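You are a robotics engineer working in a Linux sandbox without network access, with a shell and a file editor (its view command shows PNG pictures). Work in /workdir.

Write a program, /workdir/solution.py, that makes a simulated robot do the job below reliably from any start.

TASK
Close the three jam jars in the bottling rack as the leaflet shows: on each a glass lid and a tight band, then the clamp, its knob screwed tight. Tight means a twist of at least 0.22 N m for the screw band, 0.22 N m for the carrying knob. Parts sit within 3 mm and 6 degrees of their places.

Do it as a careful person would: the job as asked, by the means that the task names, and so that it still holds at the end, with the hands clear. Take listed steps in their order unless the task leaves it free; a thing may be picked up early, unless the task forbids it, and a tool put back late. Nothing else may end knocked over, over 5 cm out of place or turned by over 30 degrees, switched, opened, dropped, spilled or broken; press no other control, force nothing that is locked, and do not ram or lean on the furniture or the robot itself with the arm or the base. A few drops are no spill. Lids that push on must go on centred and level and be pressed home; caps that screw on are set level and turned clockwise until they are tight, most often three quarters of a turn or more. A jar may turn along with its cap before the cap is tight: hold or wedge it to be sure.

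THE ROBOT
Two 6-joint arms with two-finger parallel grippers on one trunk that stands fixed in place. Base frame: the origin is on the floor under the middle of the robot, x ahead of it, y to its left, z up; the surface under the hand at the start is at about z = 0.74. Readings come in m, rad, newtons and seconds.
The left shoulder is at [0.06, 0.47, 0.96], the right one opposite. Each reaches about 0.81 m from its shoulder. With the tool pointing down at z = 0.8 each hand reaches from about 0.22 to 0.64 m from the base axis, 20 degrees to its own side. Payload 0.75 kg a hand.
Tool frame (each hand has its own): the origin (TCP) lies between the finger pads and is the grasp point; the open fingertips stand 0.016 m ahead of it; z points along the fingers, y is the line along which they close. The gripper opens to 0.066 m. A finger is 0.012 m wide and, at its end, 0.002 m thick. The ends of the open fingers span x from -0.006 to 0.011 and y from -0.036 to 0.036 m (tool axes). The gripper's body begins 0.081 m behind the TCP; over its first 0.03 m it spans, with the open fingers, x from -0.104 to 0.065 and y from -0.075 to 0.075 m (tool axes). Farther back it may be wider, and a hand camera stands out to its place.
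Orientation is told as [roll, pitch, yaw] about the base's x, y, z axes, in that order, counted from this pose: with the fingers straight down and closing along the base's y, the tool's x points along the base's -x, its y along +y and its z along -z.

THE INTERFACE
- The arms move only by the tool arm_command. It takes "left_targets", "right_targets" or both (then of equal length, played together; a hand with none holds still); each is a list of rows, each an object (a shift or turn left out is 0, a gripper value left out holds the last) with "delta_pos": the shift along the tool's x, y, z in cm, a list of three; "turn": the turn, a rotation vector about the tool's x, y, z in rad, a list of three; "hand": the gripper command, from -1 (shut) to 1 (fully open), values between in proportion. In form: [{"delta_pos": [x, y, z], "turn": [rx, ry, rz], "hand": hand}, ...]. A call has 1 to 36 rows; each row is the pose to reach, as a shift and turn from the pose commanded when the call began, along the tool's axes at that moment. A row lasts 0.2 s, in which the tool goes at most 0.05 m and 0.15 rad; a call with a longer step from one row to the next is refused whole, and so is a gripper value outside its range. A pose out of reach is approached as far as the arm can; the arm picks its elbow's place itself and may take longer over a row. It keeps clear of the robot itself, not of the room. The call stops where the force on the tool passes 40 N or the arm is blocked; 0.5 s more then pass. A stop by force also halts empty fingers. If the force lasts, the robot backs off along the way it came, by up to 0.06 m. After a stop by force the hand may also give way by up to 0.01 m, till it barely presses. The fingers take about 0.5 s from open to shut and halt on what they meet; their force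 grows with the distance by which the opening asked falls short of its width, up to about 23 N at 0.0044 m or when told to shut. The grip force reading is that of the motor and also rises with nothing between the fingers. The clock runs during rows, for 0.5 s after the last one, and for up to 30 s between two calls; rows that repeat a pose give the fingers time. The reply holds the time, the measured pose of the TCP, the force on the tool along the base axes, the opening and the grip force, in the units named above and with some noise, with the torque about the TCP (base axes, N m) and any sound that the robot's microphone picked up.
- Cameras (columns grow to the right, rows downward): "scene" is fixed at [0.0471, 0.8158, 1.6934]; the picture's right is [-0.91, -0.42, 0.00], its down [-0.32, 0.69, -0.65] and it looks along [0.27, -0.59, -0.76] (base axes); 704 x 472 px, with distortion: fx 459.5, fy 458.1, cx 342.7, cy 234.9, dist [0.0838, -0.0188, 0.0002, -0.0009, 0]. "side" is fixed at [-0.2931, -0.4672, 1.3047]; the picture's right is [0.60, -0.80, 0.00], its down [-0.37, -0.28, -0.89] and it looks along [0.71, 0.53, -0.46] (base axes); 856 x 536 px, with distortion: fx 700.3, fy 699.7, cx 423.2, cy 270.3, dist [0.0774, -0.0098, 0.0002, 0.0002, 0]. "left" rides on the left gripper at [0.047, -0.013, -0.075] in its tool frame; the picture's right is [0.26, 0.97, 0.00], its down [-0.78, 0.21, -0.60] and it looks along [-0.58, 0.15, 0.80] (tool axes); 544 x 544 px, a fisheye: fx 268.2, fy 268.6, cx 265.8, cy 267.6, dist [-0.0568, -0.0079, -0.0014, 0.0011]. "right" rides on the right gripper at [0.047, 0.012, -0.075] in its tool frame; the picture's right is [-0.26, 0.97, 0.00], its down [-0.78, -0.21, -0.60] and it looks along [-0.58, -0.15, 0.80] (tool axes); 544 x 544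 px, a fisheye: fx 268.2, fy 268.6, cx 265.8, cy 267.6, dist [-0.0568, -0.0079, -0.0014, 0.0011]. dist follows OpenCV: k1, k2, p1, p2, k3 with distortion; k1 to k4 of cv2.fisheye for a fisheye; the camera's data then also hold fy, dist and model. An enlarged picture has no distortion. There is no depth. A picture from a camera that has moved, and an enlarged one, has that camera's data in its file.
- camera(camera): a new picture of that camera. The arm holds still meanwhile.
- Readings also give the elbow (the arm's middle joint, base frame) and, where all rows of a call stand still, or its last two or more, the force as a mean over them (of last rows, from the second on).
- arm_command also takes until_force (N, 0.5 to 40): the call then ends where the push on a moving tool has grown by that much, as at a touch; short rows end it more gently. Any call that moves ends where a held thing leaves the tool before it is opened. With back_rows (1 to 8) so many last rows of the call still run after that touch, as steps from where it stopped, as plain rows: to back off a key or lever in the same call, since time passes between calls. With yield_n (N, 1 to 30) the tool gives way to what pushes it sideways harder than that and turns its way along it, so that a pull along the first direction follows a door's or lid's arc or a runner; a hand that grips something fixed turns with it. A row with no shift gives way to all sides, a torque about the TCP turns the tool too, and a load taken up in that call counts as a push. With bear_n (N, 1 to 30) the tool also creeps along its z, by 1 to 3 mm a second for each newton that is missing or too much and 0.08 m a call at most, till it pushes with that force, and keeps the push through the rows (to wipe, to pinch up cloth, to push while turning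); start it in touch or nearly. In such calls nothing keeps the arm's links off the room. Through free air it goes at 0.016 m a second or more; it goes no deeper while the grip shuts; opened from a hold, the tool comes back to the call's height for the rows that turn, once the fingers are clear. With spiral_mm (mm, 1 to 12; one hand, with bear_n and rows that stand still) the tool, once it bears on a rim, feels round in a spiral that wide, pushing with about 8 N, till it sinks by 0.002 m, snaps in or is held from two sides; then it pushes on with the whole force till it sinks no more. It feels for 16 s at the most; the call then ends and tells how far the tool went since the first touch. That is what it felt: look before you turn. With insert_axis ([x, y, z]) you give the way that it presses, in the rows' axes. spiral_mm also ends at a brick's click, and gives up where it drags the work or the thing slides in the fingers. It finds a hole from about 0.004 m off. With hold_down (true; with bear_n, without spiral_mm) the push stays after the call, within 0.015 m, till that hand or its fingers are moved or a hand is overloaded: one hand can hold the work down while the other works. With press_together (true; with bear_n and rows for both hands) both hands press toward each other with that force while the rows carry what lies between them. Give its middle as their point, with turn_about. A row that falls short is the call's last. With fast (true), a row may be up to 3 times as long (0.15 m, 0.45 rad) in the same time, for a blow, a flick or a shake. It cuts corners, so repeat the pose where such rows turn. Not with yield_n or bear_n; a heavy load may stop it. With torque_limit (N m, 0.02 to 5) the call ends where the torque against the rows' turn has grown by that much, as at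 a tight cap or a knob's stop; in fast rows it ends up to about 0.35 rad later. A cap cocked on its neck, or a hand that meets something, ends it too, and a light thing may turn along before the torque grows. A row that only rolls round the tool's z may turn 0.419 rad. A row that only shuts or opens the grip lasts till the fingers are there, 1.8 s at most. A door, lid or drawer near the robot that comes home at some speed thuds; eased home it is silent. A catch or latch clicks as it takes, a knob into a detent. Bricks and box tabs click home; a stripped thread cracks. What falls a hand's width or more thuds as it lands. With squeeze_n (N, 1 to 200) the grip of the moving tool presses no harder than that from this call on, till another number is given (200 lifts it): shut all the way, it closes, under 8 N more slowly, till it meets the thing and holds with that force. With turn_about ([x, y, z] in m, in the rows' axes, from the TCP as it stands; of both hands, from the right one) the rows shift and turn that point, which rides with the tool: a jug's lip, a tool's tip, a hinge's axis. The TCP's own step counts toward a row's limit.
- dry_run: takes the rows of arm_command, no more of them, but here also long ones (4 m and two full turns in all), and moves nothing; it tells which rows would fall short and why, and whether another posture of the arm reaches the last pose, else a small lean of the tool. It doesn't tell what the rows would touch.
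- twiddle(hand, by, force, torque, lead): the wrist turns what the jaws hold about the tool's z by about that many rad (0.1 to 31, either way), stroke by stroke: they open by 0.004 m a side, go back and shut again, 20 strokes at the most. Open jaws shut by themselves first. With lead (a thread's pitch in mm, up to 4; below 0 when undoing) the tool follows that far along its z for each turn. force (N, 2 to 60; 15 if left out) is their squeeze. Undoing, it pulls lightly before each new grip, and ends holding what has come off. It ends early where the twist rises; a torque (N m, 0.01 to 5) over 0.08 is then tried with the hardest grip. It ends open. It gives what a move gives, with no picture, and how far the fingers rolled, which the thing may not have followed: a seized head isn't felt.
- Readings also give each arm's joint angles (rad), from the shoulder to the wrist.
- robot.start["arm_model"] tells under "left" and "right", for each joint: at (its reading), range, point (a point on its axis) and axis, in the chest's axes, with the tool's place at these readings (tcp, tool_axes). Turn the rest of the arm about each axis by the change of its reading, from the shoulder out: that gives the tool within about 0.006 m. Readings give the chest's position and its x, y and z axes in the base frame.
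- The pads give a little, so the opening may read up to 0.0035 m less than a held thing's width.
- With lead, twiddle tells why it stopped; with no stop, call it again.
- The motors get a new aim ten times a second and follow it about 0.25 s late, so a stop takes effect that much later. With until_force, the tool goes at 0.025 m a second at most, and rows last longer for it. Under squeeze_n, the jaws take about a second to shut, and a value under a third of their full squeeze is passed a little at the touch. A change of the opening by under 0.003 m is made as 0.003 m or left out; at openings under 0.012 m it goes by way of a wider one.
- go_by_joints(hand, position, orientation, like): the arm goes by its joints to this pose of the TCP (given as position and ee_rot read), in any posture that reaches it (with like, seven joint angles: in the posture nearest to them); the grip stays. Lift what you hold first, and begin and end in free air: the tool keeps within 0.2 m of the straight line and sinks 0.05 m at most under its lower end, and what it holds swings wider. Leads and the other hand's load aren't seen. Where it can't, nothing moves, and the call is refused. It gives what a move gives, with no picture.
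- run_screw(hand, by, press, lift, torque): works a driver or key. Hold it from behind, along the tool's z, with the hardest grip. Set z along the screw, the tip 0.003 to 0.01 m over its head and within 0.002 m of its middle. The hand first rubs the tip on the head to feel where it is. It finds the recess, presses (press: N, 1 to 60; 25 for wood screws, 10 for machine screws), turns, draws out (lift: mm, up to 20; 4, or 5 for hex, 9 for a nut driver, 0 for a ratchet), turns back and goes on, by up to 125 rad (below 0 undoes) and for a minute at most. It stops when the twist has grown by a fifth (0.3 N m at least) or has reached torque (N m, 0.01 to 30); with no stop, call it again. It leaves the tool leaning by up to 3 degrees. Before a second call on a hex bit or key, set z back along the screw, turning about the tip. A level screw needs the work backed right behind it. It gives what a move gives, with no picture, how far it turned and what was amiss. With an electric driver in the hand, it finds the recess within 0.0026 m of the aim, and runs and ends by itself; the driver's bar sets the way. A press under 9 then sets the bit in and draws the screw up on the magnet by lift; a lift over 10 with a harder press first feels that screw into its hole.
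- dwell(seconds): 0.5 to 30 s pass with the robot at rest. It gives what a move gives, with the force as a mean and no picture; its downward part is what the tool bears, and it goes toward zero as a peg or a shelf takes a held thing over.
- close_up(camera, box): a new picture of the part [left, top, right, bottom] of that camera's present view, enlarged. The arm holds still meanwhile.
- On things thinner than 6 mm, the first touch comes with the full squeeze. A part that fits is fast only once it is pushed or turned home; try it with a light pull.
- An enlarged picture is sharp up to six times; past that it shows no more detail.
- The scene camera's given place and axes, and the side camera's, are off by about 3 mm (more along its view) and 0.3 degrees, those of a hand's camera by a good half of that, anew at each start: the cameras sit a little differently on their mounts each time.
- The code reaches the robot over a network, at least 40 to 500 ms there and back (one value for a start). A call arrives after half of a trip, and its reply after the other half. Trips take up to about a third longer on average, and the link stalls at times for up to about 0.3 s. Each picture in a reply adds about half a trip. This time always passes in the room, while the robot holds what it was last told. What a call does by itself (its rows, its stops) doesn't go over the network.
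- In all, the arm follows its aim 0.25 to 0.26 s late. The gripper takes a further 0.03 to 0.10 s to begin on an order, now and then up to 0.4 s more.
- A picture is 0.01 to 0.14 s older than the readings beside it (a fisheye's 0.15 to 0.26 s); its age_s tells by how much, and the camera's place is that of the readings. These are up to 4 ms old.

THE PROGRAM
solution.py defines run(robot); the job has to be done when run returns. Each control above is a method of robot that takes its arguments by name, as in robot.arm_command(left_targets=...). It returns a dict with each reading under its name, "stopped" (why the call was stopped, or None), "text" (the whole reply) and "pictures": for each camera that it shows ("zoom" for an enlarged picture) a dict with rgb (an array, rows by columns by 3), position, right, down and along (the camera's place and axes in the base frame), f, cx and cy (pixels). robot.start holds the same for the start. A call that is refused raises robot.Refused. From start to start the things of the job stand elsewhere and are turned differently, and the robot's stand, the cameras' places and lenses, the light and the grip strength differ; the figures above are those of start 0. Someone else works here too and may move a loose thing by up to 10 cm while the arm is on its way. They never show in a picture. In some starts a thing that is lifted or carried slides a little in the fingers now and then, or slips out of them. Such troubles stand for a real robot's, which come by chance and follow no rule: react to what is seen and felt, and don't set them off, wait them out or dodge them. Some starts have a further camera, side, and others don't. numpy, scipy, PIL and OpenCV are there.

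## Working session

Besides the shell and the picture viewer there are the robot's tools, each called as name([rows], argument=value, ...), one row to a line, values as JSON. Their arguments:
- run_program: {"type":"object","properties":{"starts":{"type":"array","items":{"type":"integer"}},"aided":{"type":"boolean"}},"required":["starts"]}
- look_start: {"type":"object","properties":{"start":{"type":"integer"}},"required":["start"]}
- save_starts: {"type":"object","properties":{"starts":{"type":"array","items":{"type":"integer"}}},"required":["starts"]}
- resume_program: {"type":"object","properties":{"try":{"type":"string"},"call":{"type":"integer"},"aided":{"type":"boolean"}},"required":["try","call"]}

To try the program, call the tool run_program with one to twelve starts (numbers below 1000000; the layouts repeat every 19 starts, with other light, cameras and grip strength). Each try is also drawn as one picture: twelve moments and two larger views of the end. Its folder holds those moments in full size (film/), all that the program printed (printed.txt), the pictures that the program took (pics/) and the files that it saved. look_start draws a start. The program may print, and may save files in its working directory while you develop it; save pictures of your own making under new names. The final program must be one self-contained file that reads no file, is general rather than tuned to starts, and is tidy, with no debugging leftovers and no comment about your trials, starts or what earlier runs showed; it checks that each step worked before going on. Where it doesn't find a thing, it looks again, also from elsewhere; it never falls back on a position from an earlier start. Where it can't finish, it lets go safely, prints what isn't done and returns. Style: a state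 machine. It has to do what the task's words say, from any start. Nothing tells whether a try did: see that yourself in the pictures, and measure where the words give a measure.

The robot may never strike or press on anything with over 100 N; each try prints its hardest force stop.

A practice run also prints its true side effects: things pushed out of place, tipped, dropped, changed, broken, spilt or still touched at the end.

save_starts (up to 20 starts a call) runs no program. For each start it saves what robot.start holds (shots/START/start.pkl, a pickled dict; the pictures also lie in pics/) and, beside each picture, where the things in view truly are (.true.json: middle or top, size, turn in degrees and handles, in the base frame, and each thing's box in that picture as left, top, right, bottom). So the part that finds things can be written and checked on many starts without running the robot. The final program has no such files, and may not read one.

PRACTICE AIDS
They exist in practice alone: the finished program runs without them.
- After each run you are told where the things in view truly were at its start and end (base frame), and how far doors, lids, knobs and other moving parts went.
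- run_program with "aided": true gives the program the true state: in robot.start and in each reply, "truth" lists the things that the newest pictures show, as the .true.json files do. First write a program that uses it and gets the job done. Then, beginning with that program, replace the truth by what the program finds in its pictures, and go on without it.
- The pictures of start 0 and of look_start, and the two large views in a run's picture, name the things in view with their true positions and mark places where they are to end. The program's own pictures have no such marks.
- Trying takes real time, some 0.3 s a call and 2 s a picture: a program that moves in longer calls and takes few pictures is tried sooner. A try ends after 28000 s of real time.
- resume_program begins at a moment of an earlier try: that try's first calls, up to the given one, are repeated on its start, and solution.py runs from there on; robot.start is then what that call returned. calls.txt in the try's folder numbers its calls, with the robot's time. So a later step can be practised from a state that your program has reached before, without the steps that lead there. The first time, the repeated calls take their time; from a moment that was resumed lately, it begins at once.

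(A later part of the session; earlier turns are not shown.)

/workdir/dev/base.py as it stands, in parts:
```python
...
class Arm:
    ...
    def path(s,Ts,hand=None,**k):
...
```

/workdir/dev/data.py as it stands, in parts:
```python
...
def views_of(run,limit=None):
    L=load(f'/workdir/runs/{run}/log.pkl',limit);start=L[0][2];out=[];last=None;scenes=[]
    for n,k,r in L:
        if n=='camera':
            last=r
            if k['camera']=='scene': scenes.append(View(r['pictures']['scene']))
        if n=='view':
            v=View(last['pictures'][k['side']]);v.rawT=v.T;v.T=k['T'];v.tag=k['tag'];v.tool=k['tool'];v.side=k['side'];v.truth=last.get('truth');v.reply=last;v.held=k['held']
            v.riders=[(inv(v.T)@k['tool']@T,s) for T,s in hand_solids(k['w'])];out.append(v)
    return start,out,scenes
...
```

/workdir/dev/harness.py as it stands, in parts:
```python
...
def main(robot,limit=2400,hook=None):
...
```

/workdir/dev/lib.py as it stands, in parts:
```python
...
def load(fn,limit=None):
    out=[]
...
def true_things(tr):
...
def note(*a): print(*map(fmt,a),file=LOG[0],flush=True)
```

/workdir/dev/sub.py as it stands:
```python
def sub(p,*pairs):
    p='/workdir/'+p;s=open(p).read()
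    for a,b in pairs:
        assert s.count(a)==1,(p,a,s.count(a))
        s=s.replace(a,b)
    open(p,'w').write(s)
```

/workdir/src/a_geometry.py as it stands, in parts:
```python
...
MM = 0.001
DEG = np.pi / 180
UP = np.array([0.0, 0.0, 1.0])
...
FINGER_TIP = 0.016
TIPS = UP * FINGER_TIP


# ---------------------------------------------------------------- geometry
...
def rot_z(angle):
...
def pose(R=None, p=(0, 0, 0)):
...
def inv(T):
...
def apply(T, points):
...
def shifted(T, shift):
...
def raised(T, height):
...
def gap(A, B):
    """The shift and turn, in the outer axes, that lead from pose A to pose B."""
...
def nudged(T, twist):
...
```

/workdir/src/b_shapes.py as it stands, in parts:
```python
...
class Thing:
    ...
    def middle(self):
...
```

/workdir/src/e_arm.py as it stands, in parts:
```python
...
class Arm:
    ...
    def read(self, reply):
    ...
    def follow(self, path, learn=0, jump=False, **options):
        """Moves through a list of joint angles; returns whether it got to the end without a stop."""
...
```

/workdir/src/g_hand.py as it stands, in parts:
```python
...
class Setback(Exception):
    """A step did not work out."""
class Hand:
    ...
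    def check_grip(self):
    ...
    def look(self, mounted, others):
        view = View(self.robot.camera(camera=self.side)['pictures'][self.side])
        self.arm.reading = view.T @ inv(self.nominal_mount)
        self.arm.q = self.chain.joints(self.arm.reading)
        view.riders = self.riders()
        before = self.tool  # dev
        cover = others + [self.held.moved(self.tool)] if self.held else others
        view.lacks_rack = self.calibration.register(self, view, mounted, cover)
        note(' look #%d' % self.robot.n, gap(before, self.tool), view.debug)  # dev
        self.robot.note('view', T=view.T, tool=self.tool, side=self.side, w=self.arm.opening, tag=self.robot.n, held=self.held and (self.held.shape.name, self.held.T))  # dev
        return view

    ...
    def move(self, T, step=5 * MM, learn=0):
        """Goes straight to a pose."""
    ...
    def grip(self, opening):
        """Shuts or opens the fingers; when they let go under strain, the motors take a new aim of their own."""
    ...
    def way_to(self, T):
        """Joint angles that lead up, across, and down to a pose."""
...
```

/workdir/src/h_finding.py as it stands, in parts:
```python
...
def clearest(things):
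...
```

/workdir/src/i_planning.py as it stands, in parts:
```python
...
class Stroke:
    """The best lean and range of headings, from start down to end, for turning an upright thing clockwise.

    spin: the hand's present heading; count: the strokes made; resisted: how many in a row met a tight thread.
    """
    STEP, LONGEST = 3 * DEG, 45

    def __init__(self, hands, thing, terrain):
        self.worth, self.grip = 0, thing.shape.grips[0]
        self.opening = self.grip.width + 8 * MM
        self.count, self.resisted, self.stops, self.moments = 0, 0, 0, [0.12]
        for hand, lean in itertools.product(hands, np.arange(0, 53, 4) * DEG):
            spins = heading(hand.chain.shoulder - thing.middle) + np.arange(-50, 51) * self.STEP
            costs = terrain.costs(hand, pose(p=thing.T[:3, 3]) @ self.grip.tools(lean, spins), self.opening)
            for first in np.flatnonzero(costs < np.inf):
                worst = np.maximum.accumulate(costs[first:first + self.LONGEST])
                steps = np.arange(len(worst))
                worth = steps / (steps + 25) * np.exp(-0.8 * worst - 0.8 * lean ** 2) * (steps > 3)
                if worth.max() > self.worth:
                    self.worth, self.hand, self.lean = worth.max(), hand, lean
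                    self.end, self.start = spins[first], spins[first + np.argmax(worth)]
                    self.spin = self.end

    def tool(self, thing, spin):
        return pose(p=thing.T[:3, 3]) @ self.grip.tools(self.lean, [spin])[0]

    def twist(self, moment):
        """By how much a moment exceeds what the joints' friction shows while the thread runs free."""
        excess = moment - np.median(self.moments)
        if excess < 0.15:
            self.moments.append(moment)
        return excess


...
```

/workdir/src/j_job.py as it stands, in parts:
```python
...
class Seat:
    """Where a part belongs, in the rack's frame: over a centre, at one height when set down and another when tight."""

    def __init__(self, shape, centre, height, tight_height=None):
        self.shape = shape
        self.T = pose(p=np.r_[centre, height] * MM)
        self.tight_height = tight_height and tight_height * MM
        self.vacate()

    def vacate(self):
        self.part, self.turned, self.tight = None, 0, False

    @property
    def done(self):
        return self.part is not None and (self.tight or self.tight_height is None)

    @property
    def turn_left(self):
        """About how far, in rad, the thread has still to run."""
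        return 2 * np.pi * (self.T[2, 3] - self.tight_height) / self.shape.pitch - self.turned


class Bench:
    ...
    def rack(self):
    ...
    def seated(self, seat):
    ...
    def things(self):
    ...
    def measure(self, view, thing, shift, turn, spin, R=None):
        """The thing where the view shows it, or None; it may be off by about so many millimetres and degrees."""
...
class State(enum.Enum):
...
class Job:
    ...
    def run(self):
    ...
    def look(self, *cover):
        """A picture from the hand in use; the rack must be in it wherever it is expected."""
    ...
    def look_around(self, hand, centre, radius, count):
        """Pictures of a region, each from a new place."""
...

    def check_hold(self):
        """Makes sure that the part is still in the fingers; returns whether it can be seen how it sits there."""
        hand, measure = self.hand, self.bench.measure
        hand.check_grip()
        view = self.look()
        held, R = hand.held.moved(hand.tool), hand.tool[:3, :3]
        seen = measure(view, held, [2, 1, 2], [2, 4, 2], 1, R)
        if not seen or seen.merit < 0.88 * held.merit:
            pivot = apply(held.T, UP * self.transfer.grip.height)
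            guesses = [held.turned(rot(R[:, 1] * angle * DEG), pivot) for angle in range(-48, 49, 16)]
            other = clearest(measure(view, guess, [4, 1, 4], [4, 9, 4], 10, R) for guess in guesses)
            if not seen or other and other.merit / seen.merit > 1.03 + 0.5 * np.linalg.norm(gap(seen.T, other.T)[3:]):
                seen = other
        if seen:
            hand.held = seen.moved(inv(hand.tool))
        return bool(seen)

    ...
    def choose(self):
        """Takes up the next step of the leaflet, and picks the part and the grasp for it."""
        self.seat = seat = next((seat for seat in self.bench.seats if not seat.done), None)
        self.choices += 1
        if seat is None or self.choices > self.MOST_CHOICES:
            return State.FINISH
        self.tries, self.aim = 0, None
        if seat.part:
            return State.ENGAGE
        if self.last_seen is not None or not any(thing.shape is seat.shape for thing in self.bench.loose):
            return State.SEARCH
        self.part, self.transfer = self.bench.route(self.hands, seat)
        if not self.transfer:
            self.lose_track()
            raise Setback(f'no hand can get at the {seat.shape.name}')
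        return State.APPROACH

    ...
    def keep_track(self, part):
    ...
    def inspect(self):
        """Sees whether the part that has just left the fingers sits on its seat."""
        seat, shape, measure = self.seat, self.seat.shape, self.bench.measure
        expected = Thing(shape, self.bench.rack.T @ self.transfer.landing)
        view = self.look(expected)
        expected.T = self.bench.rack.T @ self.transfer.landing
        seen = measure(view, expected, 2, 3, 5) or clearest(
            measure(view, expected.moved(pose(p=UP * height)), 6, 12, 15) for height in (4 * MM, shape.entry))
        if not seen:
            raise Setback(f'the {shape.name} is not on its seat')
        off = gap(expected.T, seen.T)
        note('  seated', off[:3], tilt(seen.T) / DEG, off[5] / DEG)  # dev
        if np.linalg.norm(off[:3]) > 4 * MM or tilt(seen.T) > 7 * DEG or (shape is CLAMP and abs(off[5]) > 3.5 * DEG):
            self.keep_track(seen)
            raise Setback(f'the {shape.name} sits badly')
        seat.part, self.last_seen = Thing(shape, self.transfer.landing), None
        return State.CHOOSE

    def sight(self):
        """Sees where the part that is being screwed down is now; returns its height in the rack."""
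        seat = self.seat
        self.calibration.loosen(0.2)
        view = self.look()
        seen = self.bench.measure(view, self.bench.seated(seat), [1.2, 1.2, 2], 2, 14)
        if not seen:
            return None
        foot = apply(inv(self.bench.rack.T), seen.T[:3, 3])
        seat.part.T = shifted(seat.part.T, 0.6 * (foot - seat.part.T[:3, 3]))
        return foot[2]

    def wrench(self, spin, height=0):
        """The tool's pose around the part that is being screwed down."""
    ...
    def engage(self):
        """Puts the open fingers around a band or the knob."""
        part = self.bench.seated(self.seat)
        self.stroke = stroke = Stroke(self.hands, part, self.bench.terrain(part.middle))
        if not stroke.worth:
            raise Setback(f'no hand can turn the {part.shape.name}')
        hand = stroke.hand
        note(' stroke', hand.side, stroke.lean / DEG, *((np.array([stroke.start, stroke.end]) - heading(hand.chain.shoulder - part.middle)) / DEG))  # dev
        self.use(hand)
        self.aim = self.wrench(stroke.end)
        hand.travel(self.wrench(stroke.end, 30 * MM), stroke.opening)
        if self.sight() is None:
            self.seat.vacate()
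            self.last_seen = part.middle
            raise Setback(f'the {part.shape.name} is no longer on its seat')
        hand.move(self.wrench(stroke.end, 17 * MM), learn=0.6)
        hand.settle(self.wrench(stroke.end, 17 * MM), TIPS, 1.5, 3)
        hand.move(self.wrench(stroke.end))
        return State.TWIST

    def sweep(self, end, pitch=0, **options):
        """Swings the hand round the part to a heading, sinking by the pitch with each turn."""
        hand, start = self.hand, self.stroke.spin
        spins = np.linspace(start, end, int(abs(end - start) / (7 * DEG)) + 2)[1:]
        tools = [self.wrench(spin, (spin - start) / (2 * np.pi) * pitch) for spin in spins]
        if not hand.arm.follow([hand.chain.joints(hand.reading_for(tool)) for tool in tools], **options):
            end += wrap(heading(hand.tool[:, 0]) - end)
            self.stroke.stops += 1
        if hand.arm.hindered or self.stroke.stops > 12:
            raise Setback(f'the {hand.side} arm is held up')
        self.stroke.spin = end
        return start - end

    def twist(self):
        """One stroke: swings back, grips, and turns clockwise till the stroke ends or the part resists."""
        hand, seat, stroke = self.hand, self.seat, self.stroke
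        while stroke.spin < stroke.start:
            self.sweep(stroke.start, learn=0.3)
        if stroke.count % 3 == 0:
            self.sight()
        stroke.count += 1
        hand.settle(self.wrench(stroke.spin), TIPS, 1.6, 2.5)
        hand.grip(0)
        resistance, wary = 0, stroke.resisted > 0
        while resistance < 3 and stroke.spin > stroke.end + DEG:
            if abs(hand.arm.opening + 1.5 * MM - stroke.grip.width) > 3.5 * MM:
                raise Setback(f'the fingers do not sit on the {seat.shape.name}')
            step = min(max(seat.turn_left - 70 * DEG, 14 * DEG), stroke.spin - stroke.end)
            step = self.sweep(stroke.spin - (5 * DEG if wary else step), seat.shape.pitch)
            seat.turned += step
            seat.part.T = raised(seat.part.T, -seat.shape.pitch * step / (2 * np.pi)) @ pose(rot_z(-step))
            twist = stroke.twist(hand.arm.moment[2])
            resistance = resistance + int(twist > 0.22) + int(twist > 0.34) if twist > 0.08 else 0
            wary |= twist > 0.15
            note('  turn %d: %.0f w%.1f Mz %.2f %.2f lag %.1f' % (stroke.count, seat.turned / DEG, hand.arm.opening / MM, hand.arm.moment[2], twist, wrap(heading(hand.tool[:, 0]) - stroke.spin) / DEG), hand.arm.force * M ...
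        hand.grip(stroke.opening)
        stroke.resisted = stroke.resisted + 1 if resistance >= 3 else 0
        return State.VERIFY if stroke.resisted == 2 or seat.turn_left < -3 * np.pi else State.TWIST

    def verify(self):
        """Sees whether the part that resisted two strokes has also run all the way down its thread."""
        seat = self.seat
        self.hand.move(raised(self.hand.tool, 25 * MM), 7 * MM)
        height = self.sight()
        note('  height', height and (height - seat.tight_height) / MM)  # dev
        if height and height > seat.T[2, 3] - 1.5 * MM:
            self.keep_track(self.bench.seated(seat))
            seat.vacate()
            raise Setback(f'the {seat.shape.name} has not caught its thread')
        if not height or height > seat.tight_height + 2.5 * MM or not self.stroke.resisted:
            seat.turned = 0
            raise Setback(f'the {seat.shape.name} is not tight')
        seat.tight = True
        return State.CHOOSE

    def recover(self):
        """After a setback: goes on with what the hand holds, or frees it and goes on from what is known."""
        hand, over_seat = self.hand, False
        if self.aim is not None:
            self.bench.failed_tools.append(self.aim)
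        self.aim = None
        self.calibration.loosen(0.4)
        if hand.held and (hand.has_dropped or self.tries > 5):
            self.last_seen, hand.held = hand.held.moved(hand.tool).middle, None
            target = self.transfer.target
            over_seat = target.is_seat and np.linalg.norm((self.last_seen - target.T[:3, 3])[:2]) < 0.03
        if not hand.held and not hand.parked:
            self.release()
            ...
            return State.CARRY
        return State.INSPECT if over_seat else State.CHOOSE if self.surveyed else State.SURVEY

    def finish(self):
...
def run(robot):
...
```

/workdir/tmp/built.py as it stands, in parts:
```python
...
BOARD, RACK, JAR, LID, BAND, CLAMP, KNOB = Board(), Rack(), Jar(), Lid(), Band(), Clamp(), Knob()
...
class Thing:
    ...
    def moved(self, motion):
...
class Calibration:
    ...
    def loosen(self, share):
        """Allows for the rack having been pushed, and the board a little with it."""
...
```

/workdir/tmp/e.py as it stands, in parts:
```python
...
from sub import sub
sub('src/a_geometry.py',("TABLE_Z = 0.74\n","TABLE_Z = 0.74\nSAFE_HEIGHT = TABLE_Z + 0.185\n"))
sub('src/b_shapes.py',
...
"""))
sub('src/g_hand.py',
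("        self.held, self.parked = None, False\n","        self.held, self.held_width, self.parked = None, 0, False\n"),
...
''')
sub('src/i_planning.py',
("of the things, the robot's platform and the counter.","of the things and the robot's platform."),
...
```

```bash
cd /workdir && cat > dev/slips.py <<'E'
import sys; sys.path.insert(0,'/workdir/dev')
from lib import *
for f in sorted(glob.glob('/workdir/runs/0*/notes.txt')):
    if 'held thing left' in open(f).read():
        L=load(f[:-9]+'log.pkl');i=0;shut=None;k=0
        for n,a,r in L[1:]:
            if r and not isinstance(r,str):
                i+=1
                for s in('left','right'):
                    rows=a.get(s+'_targets')
                    if rows and rows[0].get('hand')==-1: shut=(r['clock'],s,r[s+'_position'][2]);k+=1
                if 'held thing left' in r['text']: print(f.split('/')[3],i,'grip no',k,'%.1f s after shut, lifted %.0f mm'%(r['clock']-shut[0],(r[shut[1]+'_position'][2]-shut[2])*1e3))
E
python3 dev/slips.py
```

```text
011_start197 365 grip no 2 5.1 s after shut, lifted 118 mm
011_start198 642 grip no 50 5.3 s after shut, lifted 7 mm
011_start207 776 grip no 40 0.0 s after shut, lifted 0 mm
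011_start207 786 grip no 41 1.8 s after shut, lifted 23 mm
011_start207 796 grip no 42 1.7 s after shut, lifted 21 mm
011_start207 803 grip no 43 1.8 s after shut, lifted 24 mm
011_start207 808 grip no 44 1.7 s after shut, lifted 24 mm
011_start207 817 grip no 45 1.8 s after shut, lifted 23 mm
011_start207 822 grip no 46 1.7 s after shut, lifted 23 mm
011_start207 826 grip no 47 1.6 s after shut, lifted 24 mm
011_start207 830 grip no 48 1.9 s after shut, lifted 22 mm
011_start207 834 grip no 49 1.8 s after shut, lifted 21 mm
011_start207 842 grip no 50 1.9 s after shut, lifted 23 mm
011_start207 850 grip no 51 1.7 s after shut, lifted 20 mm
011_start207 855 grip no 52 1.7 s after shut, lifted 26 mm
011_start207 859 grip no 53 1.9 s after shut, lifted 23 mm
011_start207 866 grip no 54 1.7 s after shut, lifted 21 mm
011_start207 870 grip no 55 2.2 s after shut, lifted 22 mm
011_start207 875 grip no 56 1.3 s after shut, lifted 21 mm
014_start304 542 grip no 46 5.0 s after shut, lifted 175 mm
014_start309 89 grip no 2 21.1 s after shut, lifted 50 mm
014_start311 539 grip no 40 2.2 s after shut, lifted 36 mm
019_start385 217 grip no 7 3.3 s after shut, lifted 26 mm
019_start398 593 grip no 46 2.3 s after shut, lifted 31 mm
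```

```bash
cd /workdir && python3 - <<'E'
import sys; sys.path.insert(0,'/workdir/dev')
from sub import sub
sub('src/j_job.py',
('''    @property
    def turn_left(self):
        """About how far, in rad, the thread has still to run."""
        return 2 * np.pi * (self.T[2, 3] - self.tight_height) / self.shape.pitch - self.turned
''','''    def turn_to(self, height):
        """The turn, in rad, that screws the part down to a height."""
        return 2 * np.pi * (self.T[2, 3] - max(height, self.tight_height)) / self.shape.pitch

    @property
    def turn_left(self):
        return self.turn_to(self.tight_height) - self.turned

    def screw(self, angle):
        self.turned += angle
        self.part.T = nudged(self.part.T, -angle * np.array([0, 0, self.shape.pitch / (2 * np.pi), 0, 0, 1]))
'''),
('''    def check_hold(self):''','''    def views_of(self, point, *cover):
        """Yields a picture from where the hand is and, if more are asked for, pictures of a point from other places."""
        yield self.look(*cover)
        for _ in range(3):
            yield from self.look_around(self.hand, point, 0.05, 1)

    def check_hold(self):'''),
('''        view = self.look(expected)
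        expected.T = self.bench.rack.T @ self.transfer.landing
        seen = measure(view, expected, 2, 3, 5) or clearest(
            measure(view, expected.moved(pose(p=UP * height)), 6, 12, 15) for height in (4 * MM, shape.entry))
        if not seen:
            raise''','''        for view in self.views_of(expected.middle, expected):
            expected.T = self.bench.rack.T @ self.transfer.landing
            seen = measure(view, expected, 2, 3, 5) or clearest(
                measure(view, expected.moved(pose(p=UP * height)), 6, 12, 15) for height in (4 * MM, shape.entry))
            if seen:
                break
        else:
            raise'''),
('''    def sight(self):
        """Sees where the part that is being screwed down is now; returns its height in the rack."""
        seat = self.seat
        self.calibration.loosen(0.2)
        view = self.look()
        seen = self.bench.measure(view, self.bench.seated(seat), [1.2, 1.2, 2], 2, 14)
        if not seen:
            return None
        foot = apply(inv(self.bench.rack.T), seen.T[:3, 3])
        seat.part.T = shifted(seat.part.T, 0.6 * (foot - seat.part.T[:3, 3]))
        return foot[2]
''','''    def sight(self, most_views=1):
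        """Sees where the part that is being screwed down is now; returns its height in the rack, or None."""
        seat, bench = self.seat, self.bench
        self.calibration.loosen(0.2)
        for view in itertools.islice(self.views_of(bench.seated(seat).middle), most_views):
            seen = bench.measure(view, bench.seated(seat), [1.2, 1.2, 2], 2, 14)
            if seen:
                T = inv(bench.rack.T) @ seen.T
                seat.part.T = nudged(seat.part.T, gap(seat.part.T, T) * [0.6, 0.6, 0.6, 0, 0, 0.6])
                return T[2, 3]
        return None
'''),
('''        if self.sight() is None:
            self.seat.vacate()
            self.last_seen = part.middle
            raise Setback(f'the {part.shape.name} is no longer on its seat')
        hand.move(self.wrench(stroke.end, 17''','''        self.sight()
        hand.move(self.wrench(stroke.end, 17'''),
('''    def sweep(self, end, pitch=0, **options):
        """Swings the hand round the part to a heading, sinking by the pitch with each turn."""
        hand, start = self.hand, self.stroke.spin
''','''    def sweep(self, end, **options):
        """Swings the hand round the part to a heading; clockwise, it takes the part along and sinks with the thread."""
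        hand, start = self.hand, self.stroke.spin
        pitch = self.seat.shape.pitch * (end < start)
'''),
('''        if hand.arm.hindered or self.stroke.stops > 12:
            raise Setback(f'the {hand.side} arm is held up')
        self.stroke.spin = end
        return start - end
''','''        self.stroke.spin = end
        if pitch:
            self.seat.screw(start - end)
        if hand.arm.hindered or self.stroke.stops > 12:
            raise Setback(f'the {hand.side} arm is held up')
'''),
('''        resistance, wary = 0, stroke.resisted > 0
''','''        resistance, wary = 0, stroke.twist > 0.15
'''),
('''            step = min(max(seat.turn_left - 70 * DEG, 14 * DEG), stroke.spin - stroke.end)
            step = self.sweep(stroke.spin - (5 * DEG if wary else step), seat.shape.pitch)
            seat.turned += step
            seat.part.T = raised(seat.part.T, -seat.shape.pitch * step / (2 * np.pi)) @ pose(rot_z(-step))
            twist = stroke.twist(hand.arm.moment[2])
            resistance = resistance + int(twist > 0.22) + int(twist > 0.34) if twist > 0.08 else 0
            wary |= twist > 0.15
''','''            step = 5 * DEG if wary else max(seat.turn_left - 70 * DEG, 14 * DEG)
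            self.sweep(max(stroke.spin - step, stroke.end))
            stroke.feel(hand.arm.moment[2])
            resistance = resistance + sum(stroke.twist > TIGHT_TWIST * np.array([1, 1.5, 2.3])) if stroke.twist > 0.08 else 0
            wary |= stroke.twist > 0.15
'''),("hand.arm.moment[2], twist, wrap","hand.arm.moment[2], stroke.twist, wrap"),
('''        stroke.resisted = stroke.resisted + 1 if resistance >= 3 else 0
        return State.VERIFY if stroke.resisted == 2 or''','''        stroke.resisted = stroke.resisted + resistance // 3 if resistance >= 3 else 0
        return State.VERIFY if stroke.resisted >= 2 or'''),
('''        """Sees whether the part that resisted two strokes has also run all the way down its thread."""
        seat = self.seat
        self.hand.move(raised(self.hand.tool, 25 * MM), 7 * MM)
        height = self.sight()
        note('  height', height and (height - seat.tight_height) / MM)  # dev
        if height and height > seat.T[2, 3] - 1.5 * MM:
            self.keep_track(self.bench.seated(seat))
            seat.vacate()
            raise Setback(f'the {seat.shape.name} has not caught its thread')
        if not height or height > seat.tight_height + 2.5 * MM or not self.stroke.resisted:
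            seat.turned = 0
            raise Setback(f'the {seat.shape.name} is not tight')
        seat.tight = True
        return State.CHOOSE
''','''        """Sees how far the part has run down its thread; it is tight if it is all the way down and has resisted."""
        seat, resisted = self.seat, self.stroke.resisted > 0
        self.hand.move(raised(self.hand.tool, 25 * MM), 7 * MM)
        height = self.sight(4) or resisted and seat.part.T[2, 3]
        note('  height', height and (height - seat.tight_height) / MM)  # dev
        if not height:
            self.last_seen = self.bench.seated(seat).middle
            seat.vacate()
            raise Setback(f'the {seat.shape.name} is no longer on its seat')
        if height > seat.T[2, 3] - 1.5 * MM and (resisted or seat.turn_left < 0):
            self.keep_track(self.bench.seated(seat))
            seat.vacate()
            raise Setback(f'the {seat.shape.name} has not caught its thread')
        seat.turned = min(seat.turned, seat.turn_to(height - 2 * MM))
        seat.tight = resisted and height < seat.tight_height + 2.5 * MM
        return State.CHOOSE
'''),
('''        return State.INSPECT if over_seat else State.CHOOSE if self.surveyed else State.SURVEY
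''','''        if over_seat:
            return State.INSPECT
        if self.stroke and self.stroke.count and self.seat.part:
            return State.VERIFY
        return State.CHOOSE if self.surveyed else State.SURVEY
'''),
("        self.tries, self.aim = 0, None\n        if seat.part","        self.tries, self.aim, self.stroke = 0, None, None\n        if seat.part"))
sub('src/i_planning.py',('''    spin: the hand's present heading; count: the strokes made; resisted: how many in a row met a tight thread.
''','''    spin: the hand's present heading; count: the strokes made; resisted: how often in a row they met a tight thread;
    twist: what the part last put up against the hand.
'''),("self.count, self.resisted, self.stops, self.moments = 0, 0, 0, [0.12]","self.count, self.resisted, self.stops, self.twist, self.moments = 0, 0, 0, 0, [0.12]"),
('''    def twist(self, moment):
        """By how much a moment exceeds what the joints' friction shows while the thread runs free."""
        excess = moment - np.median(self.moments)
        if excess < 0.15:
            self.moments.append(moment)
        return excess
''','''    def feel(self, moment):
        """Takes as the twist what a moment has over the joints' friction, which shows while the thread runs free."""
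        self.twist = moment - np.median(self.moments)
        if self.twist < 0.15:
            self.moments.append(moment)
'''))
sub('src/a_geometry.py',("TIPS = UP * FINGER_TIP\n","TIPS = UP * FINGER_TIP\nTIGHT_TWIST = 0.22\n"))
sub('src/g_hand.py',("held=self.held and (self.held.shape.name, self.held.T))","held=self.held and (self.held.shape.name, self.held.T), rack=self.calibration.marks[RACK].T, board=self.calibration.marks[BOARD].T, mounted=[(t.shape.name, t.T) for t in mounted], others=[(t.shape.name, t.T) for t in cover])"))
sub('dev/data.py',("v.held=k['held']","v.held=k['held'];v.k=k"))
E
python3 build.py tmp/built.py; for r in runs/019*; do echo $(basename $r) $(grep -B3 "^VERIFY" $r/notes.txt | grep "  turn" | awk '{print $3"/"$6"/"$7}' | tr '\n' ' '); done; grep -h "  turn" runs/019*/notes.txt | awk '$3<450 {print $6}' | sort -n | awk '{a[NR]=$1} END {print a[1],a[int(NR*.05)],a[int(NR*.5)],a[int(NR*.95)],a[NR-3],a[NR]}'
```

```text
tmp/built.py 1840 lines; longest 135
019_start381 600/0.54/0.35 605/0.61/0.41 564/0.74/0.62 569/0.90/0.78 567/0.45/0.35 572/0.78/0.69 2184/0.82/0.68 2189/0.72/0.58
019_start385 585/0.38/0.32 590/0.58/0.52 582/0.54/0.46 587/0.82/0.73 582/0.92/0.84 587/0.80/0.73 2183/0.65/0.54 2188/0.47/0.36
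019_start387 569/0.46/0.40 574/0.46/0.40 563/0.73/0.67 568/0.76/0.70 582/0.42/0.34 587/0.25/0.17 592/0.65/0.57 2214/0.70/0.65 2219/0.81/0.76
019_start391 594/0.70/0.61 599/1.11/1.03 578/0.96/0.82 583/0.77/0.64 564/0.52/0.43 569/0.28/0.19 574/0.40/0.31 2190/0.75/0.61 2195/0.82/0.68
019_start392 581/0.27/0.02 586/0.70/0.45 591/1.00/0.75 579/0.51/0.42 584/0.98/0.89 576/0.83/0.72 581/0.71/0.60 2184/0.57/0.40 2189/0.42/0.25
019_start393 564/0.57/0.53 569/0.48/0.44 569/0.53/0.42 574/0.34/0.23 582/0.62/0.55 587/0.65/0.58 2178/0.45/0.34 2183/0.55/0.45
019_start394 588/0.56/0.48 593/0.54/0.46 569/0.57/0.48 574/0.85/0.76 582/0.97/0.89 587/0.69/0.61 2204/0.80/0.74 2209/0.93/0.87 2106/0.93/0.81 2111/1.05/0.93
019_start396 600/0.36/0.16 605/0.54/0.34 610/0.86/0.66 563/0.54/0.45 568/0.52/0.43 563/0.60/0.53 568/0.51/0.44 2192/0.56/0.37 2197/0.68/0.49
019_start397 564/0.36/0.29 569/0.79/0.72 564/0.37/0.29 569/0.79/0.71 582/0.52/0.44 587/0.47/0.39 2183/0.73/0.63 2188/0.77/0.67
019_start398 588/0.16/0.03 593/0.47/0.34 598/0.90/0.77 564/0.40/0.30 569/0.32/0.22 574/0.49/0.39 577/0.28/0.23 582/0.59/0.53 2190/0.60/0.46 2195/0.64/0.50
-0.08 0.02 0.10 0.27 0.31 0.93
```

```bash
cd /workdir && cat > dev/tw.py <<'E'
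import sys,re,glob,numpy as np
for f in sorted(sum((glob.glob(f'/workdir/runs/{p}*/notes.txt') for p in sys.argv[1:]),[])):
    for part in open(f).read().split(' stroke ')[1:]:
        lean=float(part.split()[1]);a=np.array([[float(x) for x in m] for m in re.findall(r'turn \d+: (\d+) w\S+ Mz (\S+) (\S+)',part)])
        if len(a) and lean>10:
            lim=2135 if a[:,0].max()>1000 else 535
            print(f.split('/')[3][4:],part.split()[0][0],'%d'%lean,' '.join('%d'%(x*100) for x in a[a[:,0]<lim][-9:,1]),'|',' '.join('%d'%(x*100) for x in a[a[:,0]>=lim][:,1]))
E
python3 dev/tw.py 019 017 | cut -c1-120 | sort -k3 -n | tail -32
```

```text
start26 l 12 6 12 11 10 2 3 8 6 | 9 22 48 53 31 68 89
start381 l 12 13 13 10 14 7 9 9 14 | 13 10 36 54 74 90
start391 l 12 9 12 17 11 1 8 7 9 | 9 11 35 73 52 28 40
start392 r 12 10 9 9 10 6 6 3 11 | 10 6 26 37 14 48 69 51 98
start393 l 12 12 9 9 11 3 11 12 11 | 10 21 30 61 79 53 34
start394 l 12 7 18 4 9 2 1 2 10 | 9 21 27 47 49 56 85
start396 l 12 7 8 10 9 4 3 11 9 17 | 10 32 52 54 52
start397 l 12 10 11 8 17 3 7 5 5 | 6 13 42 71 37 79
start21 l 16 3 7 3 2 1 -1 13 7 8 | 8 28 65 59 33
start26 l 16 10 4 2 6 13 8 3 6 12 | 11 20 9 101 90 42 80
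start32 l 16 6 6 3 3 10 13 7 9 14 | 10 19 57 101 95 72 123
start381 r 16 10 6 6 6 8 14 13 11 | 9 28 70 104 45 78
start385 l 16 8 5 2 6 12 5 0 7 10 | 10 5 34 134 103 38 57
start387 l 16 4 9 6 1 7 4 18 9 8 | 4 26 60 69 46 46
start392 l 16 13 16 9 14 11 10 8 3 | 7 25 34 75 83 71
start393 l 16 6 2 1 4 6 2 16 9 6 | 1 33 55 56 48
start394 l 16 3 7 7 4 10 9 4 5 13 | 12 14 71 85 105 -2 56 54
start43 l 16 5 0 3 2 7 7 9 9 4 | 3 38 55 44 83
start391 l 20 16 13 16 15 15 13 3 9 9 | 14 25 42 57 44 75 82
start397 l 20 5 8 2 3 7 5 12 18 7 | 5 56 87 36 79
start398 r 20 16 16 17 14 18 9 7 7 7 | 16 28 40 43 54 60 64
start391 l 24 9 14 8 7 10 15 9 10 15 | 11 7 -7 22 5 77 70 51 70 111
start391 r 24 14 16 21 17 3 5 10 10 | 13 17 26 97 72 96 77
start394 l 24 78 78 63 72 67 78 67 93 105 | 
start398 l 24 11 10 9 10 8 5 2 11 | 8 12 59 57 40 32 49
start398 r 24 16 15 13 10 12 7 13 15 8 | 13 -4 7 56 45 57 33 16 47 90
start381 r 28 17 14 12 14 15 10 8 5 14 | 21 52 73 82 82 72
start392 r 28 15 15 19 19 20 17 10 4 14 | 26 49 72 71 56 42
start396 l 32 25 24 18 23 17 14 15 23 21 | 17 15 19 45 60 56 68
start381 r 44 18 22 22 12 24 21 24 16 23 | 10 21 22 59 105 113 54 61
start392 r 44 26 28 24 26 30 16 28 26 27 | 21 56 72 122 50 27 70 100
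start396 r 44 27 20 21 28 20 12 21 19 24 | 13 19 16 37 64 55 36 54 86
```

```bash
cd /workdir && python3 - <<'E'
import sys; sys.path.insert(0,'/workdir/dev')
from sub import sub
sub('src/i_planning.py',("        self.worth, self.grip = 0, thing.shape.grips[0]\n","        self.worth, self.lean, self.grip = 0, 0, thing.shape.grips[0]\n"),
("self.count, self.resisted, self.stops, self.twist, self.moments = 0, 0, 0, 0, [0.12]","self.count = self.resisted = self.stops = self.twist = 0"),
("                    self.spin = self.end\n","                    self.spin = self.end\n        self.moments = [0.1 + 0.25 * self.lean ** 2]\n"))
E
cat > dev/drops.py <<'E'
"""hook: lets parts fall during the carry; skips the screwing"""
import harness,lib,collections
from lib import *
def make(per_part,skip_twist=True,chance=1.0):
    drops=collections.Counter();tries=collections.Counter();S={}
    def engage(job): job.seat.tight=True;return State.CHOOSE
    if skip_twist: lib.Job.engage=engage
    def hook(job,state):
        job.MOST_CHOICES=200
        if 'rng' not in S: S['rng']=np.random.default_rng(int(abs(job.robot.start['left_position'][0])*1e5))
        rng=S['rng'];seat=job.seat
        if state.name=='SURVEY' and skip_twist: job.bench.seats[-2].T[2,3]=0.1005
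        if state.name=='CHOOSE' and seat and not seat.done and seat in job.bench.seats:
            tries[seat]+=1+2*(S.get('last')=='RECOVER' and S.get('before') in('SEARCH','CHOOSE'))
            if tries[seat]>9:
                note('GIVEN UP',seat.shape.name);print('GIVEN UP',seat.shape.name);job.last_seen=None
                job.bench.seats=[s for s in job.bench.seats if s is not seat and not(seat.shape is JAR and np.allclose(s.T[:2,3],seat.T[:2,3]))]
        S['before'],S['last']=S.get('last'),state.name
        if state.name=='CARRY' and drops[seat]<per_part[seat.shape.name] and job.transfer.target.is_seat:
            drops[seat]+=1;hand=job.hand
            if rng.uniform()>chance: return
            tries[seat]=0
            def travel(T,opening=None):
                del hand.travel
                path=hand.way_to(T);k=max(1,int(rng.uniform(0.2,1.0)*len(path)));before=hand.held.moved(hand.tool)
                hand.arm.follow(path[:k]);at=hand.held.moved(hand.tool).middle
                hand.arm.follow(path[k:k+2] or path[-1:],opening=hand.arm.opening+6*MM);hand.grip(0);job.robot.dwell(seconds=2)
                seen={}
                for c in('scene','side',hand.side):
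                    if c in job.robot.start['pictures']:
                        for t in true_things(job.robot.camera(camera=c)['truth']):
                            if t.shape is seat.shape and all(np.linalg.norm(t.middle+OFFSET-o.middle)>.008 for o in job.bench.things() if o.shape is seat.shape): seen[tuple((t.middle*1e3).round().astype(int).tolist())]=t.tilt
                note('DROP',seat.shape.name,'from',at-OFFSET,'rack',job.bench.rack.middle[1:2]-OFFSET[1],'->',seen)
                hand.check_grip()
            hand.travel=travel
    return hook
E
cat > solution.py <<'E'
import sys,os; sys.path.insert(0,'/workdir/dev')
import harness,drops
def run(robot):
    sys.stdout=open('out.txt','w')
    harness.main(robot,4500,drops.make(dict(jar=1,lid=1,band=1,clamp=2,knob=2)))
E
```

```text
(no output)
```

run_program(starts=[384,397,398,390,381,383], aided=true)

```text
start 384: the program ran to its end; ended at 2028 s after 908 calls; force stops 4, the hardest at 40 N; side effects: bottling lid2 is still touched; bottling jar2 was dropped, not set down; bottling jar1 was dropped, not set down; picture: runs/020_start384/film.png
truly, at the start (base frame, m): plum jam jar middle [0.505, 0.179, 0.789], turned 21.0 degrees; glass lid middle [0.348, 0.179, 0.747], turned -9.0 degrees; plum jam jar middle [0.524, 0.265, 0.789], turned 176.0 degrees; glass lid middle [0.423, 0.15, 0.759], turned 96.0 degrees; plum jam jar middle [0.653, 0.174, 0.789], turned -1.0 degrees; glass lid middle [0.363, 0.246, 0.747], turned 128.0 degrees; three-armed clamp middle [0.587, -0.275, 0.76], turned -10.0 degrees; screw band middle [0.335, -0.133, 0.75], turned 142.0 degrees; screw band middle [0.445, -0.28, 0.762], turned 30.0 degrees; screw band middle [0.349, -0.25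, 0.75], turned 1.0 degrees; carrying knob middle [0.355, 0.111, 0.757], turned 104.0 degrees; bottling rack middle [0.495, 0.0, 0.814], turned -90.0 degrees; preserving board middle [0.535, 0.0, 0.746], turned -90.0 degrees
truly, at the end (base frame, m): plum jam jar middle [0.559, 0.001, 0.799], turned -90.0 degrees; glass lid middle [0.559, 0.001, 0.837], turned -122.0 degrees; plum jam jar middle [0.465, -0.053, 0.799], turned 150.0 degrees; glass lid middle [0.415, 0.142, 0.759], turned 96.0 degrees; plum jam jar middle [0.467, 0.025, 0.809], turned -31.0 degrees; glass lid middle [0.463, -0.054, 0.849], turned 35.0 degrees; three-armed clamp middle [0.587, -0.275, 0.76], turned -10.0 degrees; screw band middle [0.335, -0.133, 0.75], turned 142.0 degrees; screw band middle [0.445, -0.28, 0.762], turned 30.0 degrees; screw band middle [0.349, -0.25, 0.75], turned 1.0 degrees; carrying knob middle [0.355, 0.111, 0.757], turned 104.0 degrees; bottling rack middle [0.496, 0.0, 0.814], turned -90.0 degrees; preserving board middle [0.536, 0.0, 0.746], turned -90.0 degrees; pastry board middle [0.53, 0.0, 0.534], turned -90.0 degrees; jam batch leaflet middle [0.852, 0.024, 0.873], turned -89.0 degrees; gingerbread roof panel middle [0.547, -0.248, 0.544], turned 0.0 degrees

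start 397: the program ran to its end; ended at 1958 s after 668 calls; force stops 14, the hardest at 48 N; side effects: bottling jar0 is still touched; bottling lid2 is still touched; picture: runs/020_start397/film.png
truly, at the start (base frame, m): plum jam jar middle [0.356, 0.357, 0.777], turned -144.0 degrees; glass lid middle [0.452, 0.427, 0.75], turned 107.0 degrees; plum jam jar middle [0.681, 0.226, 0.789], turned 90.0 degrees; glass lid middle [0.441, 0.302, 0.759], turned -88.0 degrees; plum jam jar middle [0.622, 0.355, 0.789], turned -33.0 degrees; glass lid middle [0.53, 0.268, 0.759], turned -45.0 degrees; three-armed clamp middle [0.618, -0.1, 0.76], turned -90.0 degrees; screw band middle [0.358, -0.194, 0.75], turned -71.0 degrees; screw band middle [0.491, -0.197, 0.762], turned 82.0 degrees; screw band middle [0.355, -0.101, 0.75], turned 7.0 degrees; carrying knob middle [0.471, -0.119, 0.769], turned -40.0 degrees; bottling rack middle [0.495, 0.1, 0.814], turned -90.0 degrees; preserving board middle [0.535, 0.1, 0.746], turned -90.0 degrees
truly, at the end (base frame, m): plum jam jar middle [0.248, 0.4, 0.989], turned 111.0 degrees; glass lid middle [0.446, 0.201, 0.767], turned -29.0 degrees; plum jam jar middle [0.273, 0.111, 0.765], turned -95.0 degrees; glass lid middle [0.464, 0.155, 0.769], turned -93.0 degrees; plum jam jar middle [0.627, 0.173, 0.777], turned -51.0 degrees; glass lid middle [0.268, 0.393, 1.02], turned 136.0 degrees; three-armed clamp middle [0.618, -0.1, 0.76], turned -90.0 degrees; screw band middle [0.358, -0.194, 0.75], turned -71.0 degrees; screw band middle [0.491, -0.197, 0.762], turned 82.0 degrees; screw band middle [0.569, 0.023, 0.769], turned -156.0 degrees; carrying knob middle [0.471, -0.119, 0.769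], turned -40.0 degrees
truly, parts that move: linen top drawer slides from 0 (shut) to 230 (open) mm: 0 at the start, 0 to 0 on the way, 0 at the end

start 398: the program ran to its end; ended at 2120 s after 939 calls; force stops 5, the hardest at 40 N; side effects: bottling jar0 on the floor; bottling lid0 is still touched; picture: runs/020_start398/film.png
truly, at the start (base frame, m): plum jam jar middle [0.355, 0.236, 0.777], turned -87.0 degrees; glass lid middle [0.693, 0.249, 0.755], turned -144.0 degrees; plum jam jar middle [0.661, 0.149, 0.789], turned -105.0 degrees; glass lid middle [0.36, 0.095, 0.747], turned -20.0 degrees; plum jam jar middle [0.445, 0.244, 0.789], turned -81.0 degrees; glass lid middle [0.54, 0.163, 0.759], turned -6.0 degrees; three-armed clamp middle [0.618, -0.25, 0.76], turned -90.0 degrees; screw band middle [0.43, -0.21, 0.762], turned -90.0 degrees; screw band middle [0.5, -0.24, 0.762], turned -178.0 degrees; screw band middle [0.397, -0.366, 0.757], turned 98.0 degrees; carrying knob middle [0.508, -0.306, 0.769], turned -19.0 degrees; bottling rack middle [0.495, -0.05, 0.814], turned -90.0 degrees; preserving board middle [0.535, -0.05, 0.746], turned -90.0 degrees
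truly, at the end (base frame, m): glass lid middle [0.465, 0.002, 0.848], turned 34.0 degrees; plum jam jar middle [0.465, 0.003, 0.799], turned -90.0 degrees; glass lid middle [0.331, 0.152, 0.747], turned 65.0 degrees; plum jam jar middle [0.557, -0.049, 0.799], turned 90.0 degrees; glass lid middle [0.317, 0.015, 0.747], turned -4.0 degrees; three-armed clamp middle [0.618, -0.25, 0.76], turned -90.0 degrees; screw band middle [0.43, -0.21, 0.762], turned -90.0 degrees; screw band middle [0.5, -0.24, 0.762], turned -178.0 degrees; screw band middle [0.397, -0.366, 0.757], turned 98.0 degrees; carrying knob middle [0.508, -0.306, 0.769], turned -19.0 degrees; bottling rack middle [0.496, -0.05, 0.814], turned -90.0 degrees; preserving board middle [0.535, -0.05, 0.746], turned -90.0 degrees; grooved house base middle [0.57, -0.05, 0.543], turned -90.0 degrees; pastry board middle [0.53, -0.05, 0.534], turned -90.0 degrees; jam batch leaflet middle [0.831, -0.011, 0.873], turned -88.0 degrees; chocolate chimney middle [0.458, -0.258, 0.552], turned -90.0 degrees
truly, parts that move: linen top drawer slides from 0 (shut) to 230 (open) mm: 0 at the start, 0 to 0 on the way, 0 at the end

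start 390: the program ran to its end; ended at 2209 s after 796 calls; force stops 2, the hardest at 40 N; side effects: bottling jar0 was dropped, not set down; bottling jar2 was dropped, not set down; picture: runs/020_start390/film.png
truly, at the start (base frame, m): plum jam jar middle [0.537, 0.249, 0.789], turned 126.0 degrees; glass lid middle [0.646, 0.092, 0.759], turned -88.0 degrees; plum jam jar middle [0.552, 0.091, 0.789], turned 96.0 degrees; glass lid middle [0.539, 0.162, 0.759], turned -87.0 degrees; plum jam jar middle [0.333, 0.146, 0.777], turned 66.0 degrees; glass lid middle [0.626, 0.205, 0.759], turned -77.0 degrees; three-armed clamp middle [0.618, -0.25, 0.76], turned -90.0 degrees; screw band middle [0.429, -0.247, 0.762], turned -95.0 degrees; screw band middle [0.33, -0.246, 0.75], turned -144.0 degrees; screw band middle [0.353, -0.328, 0.75], turned -101.0 degrees; carrying knob middle [0.512, -0.29, 0.769], turned 149.0 degrees; bottling rack middle [0.495, -0.05, 0.814], turned -90.0 degrees; preserving board middle [0.535, -0.05, 0.746], turned -90.0 degrees
truly, at the end (base frame, m): plum jam jar middle [0.464, 0.004, 0.799], turned 91.0 degrees; glass lid middle [0.465, -0.104, 0.837], turned 160.0 degrees; plum jam jar middle [0.557, -0.051, 0.799], turned 150.0 degrees; glass lid middle [0.528, -0.001, 0.769], turned 159.0 degrees; plum jam jar middle [0.464, -0.104, 0.799], turned 150.0 degrees; glass lid middle [0.557, -0.051, 0.837], turned -24.0 degrees; three-armed clamp middle [0.618, -0.25, 0.76], turned -90.0 degrees; screw band middle [0.517, -0.125, 0.782], turned -51.0 degrees; screw band middle [0.557, -0.051, 0.842], turned -137.0 degrees; screw band middle [0.464, -0.104, 0.842], turned -173.0 degrees; carrying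 knob middle [0.512, -0.29, 0.769], turned 149.0 degrees; bottling rack middle [0.495, -0.05, 0.814], turned -90.0 degrees; preserving board middle [0.535, -0.05, 0.746], turned -90.0 degrees; jam batch leaflet middle [0.876, 0.007, 0.873], turned -83.0 degrees
truly, parts that move: linen top drawer slides from 0 (shut) to 230 (open) mm: 0 at the start, 0 to 0 on the way, 0 at the end

start 381: the program ran to its end; ended at 2053 s after 734 calls; force stops 13, the hardest at 41 N; side effects: bottling band0 is still touched; bottling jar1 was dropped, not set down; bottling jar0 was dropped, not set down; picture: runs/020_start381/film.png
truly, at the start (base frame, m): plum jam jar middle [0.459, 0.258, 0.789], turned -129.0 degrees; glass lid middle [0.359, 0.154, 0.747], turned 55.0 degrees; plum jam jar middle [0.62, 0.165, 0.789], turned -90.0 degrees; glass lid middle [0.635, 0.327, 0.75], turned -147.0 degrees; plum jam jar middle [0.549, 0.252, 0.789], turned 135.0 degrees; glass lid middle [0.355, 0.296, 0.747], turned -129.0 degrees; three-armed clamp middle [0.618, -0.2, 0.76], turned -90.0 degrees; screw band middle [0.449, -0.151, 0.762], turned 9.0 degrees; screw band middle [0.333, -0.17, 0.75], turned -161.0 degrees; screw band middle [0.458, -0.319, 0.759], turned 16.0 degrees; carrying knob middle [0.371, -0.262, 0.757], turned 141.0 degrees; bottling rack middle [0.495, 0.0, 0.814], turned -90.0 degrees; preserving board middle [0.535, 0.0, 0.746], turned -90.0 degrees
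truly, at the end (base frame, m): plum jam jar middle [0.465, 0.054, 0.799], turned 149.0 degrees; glass lid middle [0.461, 0.055, 0.84], turned 20.0 degrees; plum jam jar middle [0.468, -0.065, 0.806], turned -1.0 degrees; glass lid middle [0.436, 0.123, 0.759], turned -166.0 degrees; plum jam jar middle [0.558, 0.0, 0.799], turned 30.0 degrees; glass lid middle [0.558, -0.001, 0.837], turned -128.0 degrees; three-armed clamp middle [0.618, -0.2, 0.76], turned -90.0 degrees; screw band middle [0.464, -0.07, 0.944], turned 132.0 degrees; screw band middle [0.332, -0.166, 0.75], turned -162.0 degrees; screw band middle [0.558, 0.0, 0.842], turned 104.0 degrees; carrying knob middle [0.371, -0.262, 0.757], turned 141.0 degrees; bottling rack middle [0.496, 0.001, 0.814], turned -90.0 degrees; preserving board middle [0.535, 0.001, 0.746], turned -90.0 degrees; jam batch leaflet middle [0.877, -0.053, 0.873], turned -87.0 degrees; pastry board middle [0.53, 0.0, 0.534], turned -90.0 degrees
truly, parts that move: linen top drawer slides from 0 (shut) to 230 (open) mm: 0 at the start, 0 to 0 on the way, 0 at the end

start 383: the program ran to its end; ended at 2400 s after 925 calls; force stops 6, the hardest at 40 N; side effects: bottling jar2 was dropped, not set down; bottling clamp was dropped, not set down; bottling jar0 was dropped, not set down; picture: runs/020_start383/film.png
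truly, at the start (base frame, m): plum jam jar middle [0.713, 0.373, 0.782], turned 108.0 degrees; glass lid middle [0.622, 0.294, 0.759], turned -21.0 degrees; plum jam jar middle [0.681, 0.221, 0.789], turned 108.0 degrees; glass lid middle [0.338, 0.373, 0.747], turned -22.0 degrees; plum jam jar middle [0.626, 0.405, 0.789], turned -173.0 degrees; glass lid middle [0.427, 0.406, 0.759], turned 164.0 degrees; three-armed clamp middle [0.618, -0.1, 0.76], turned -90.0 degrees; screw band middle [0.347, -0.078, 0.75], turned 98.0 degrees; screw band middle [0.383, -0.201, 0.757], turned 170.0 degrees; screw band middle [0.515, -0.165, 0.762], turned -90.0 degrees; carrying knob middle [0.48, -0.036, 0.769], turned 5.0 degrees; bottling rack middle [0.495, 0.1, 0.814], turned -90.0 degrees; preserving board middle [0.535, 0.1, 0.746], turned -90.0 degrees
truly, at the end (base frame, m): 
truly, parts that move: linen top drawer slides from 0 (shut) to 230 (open) mm: 0 at the start, 0 to 0 on the way, 0 at the end
```

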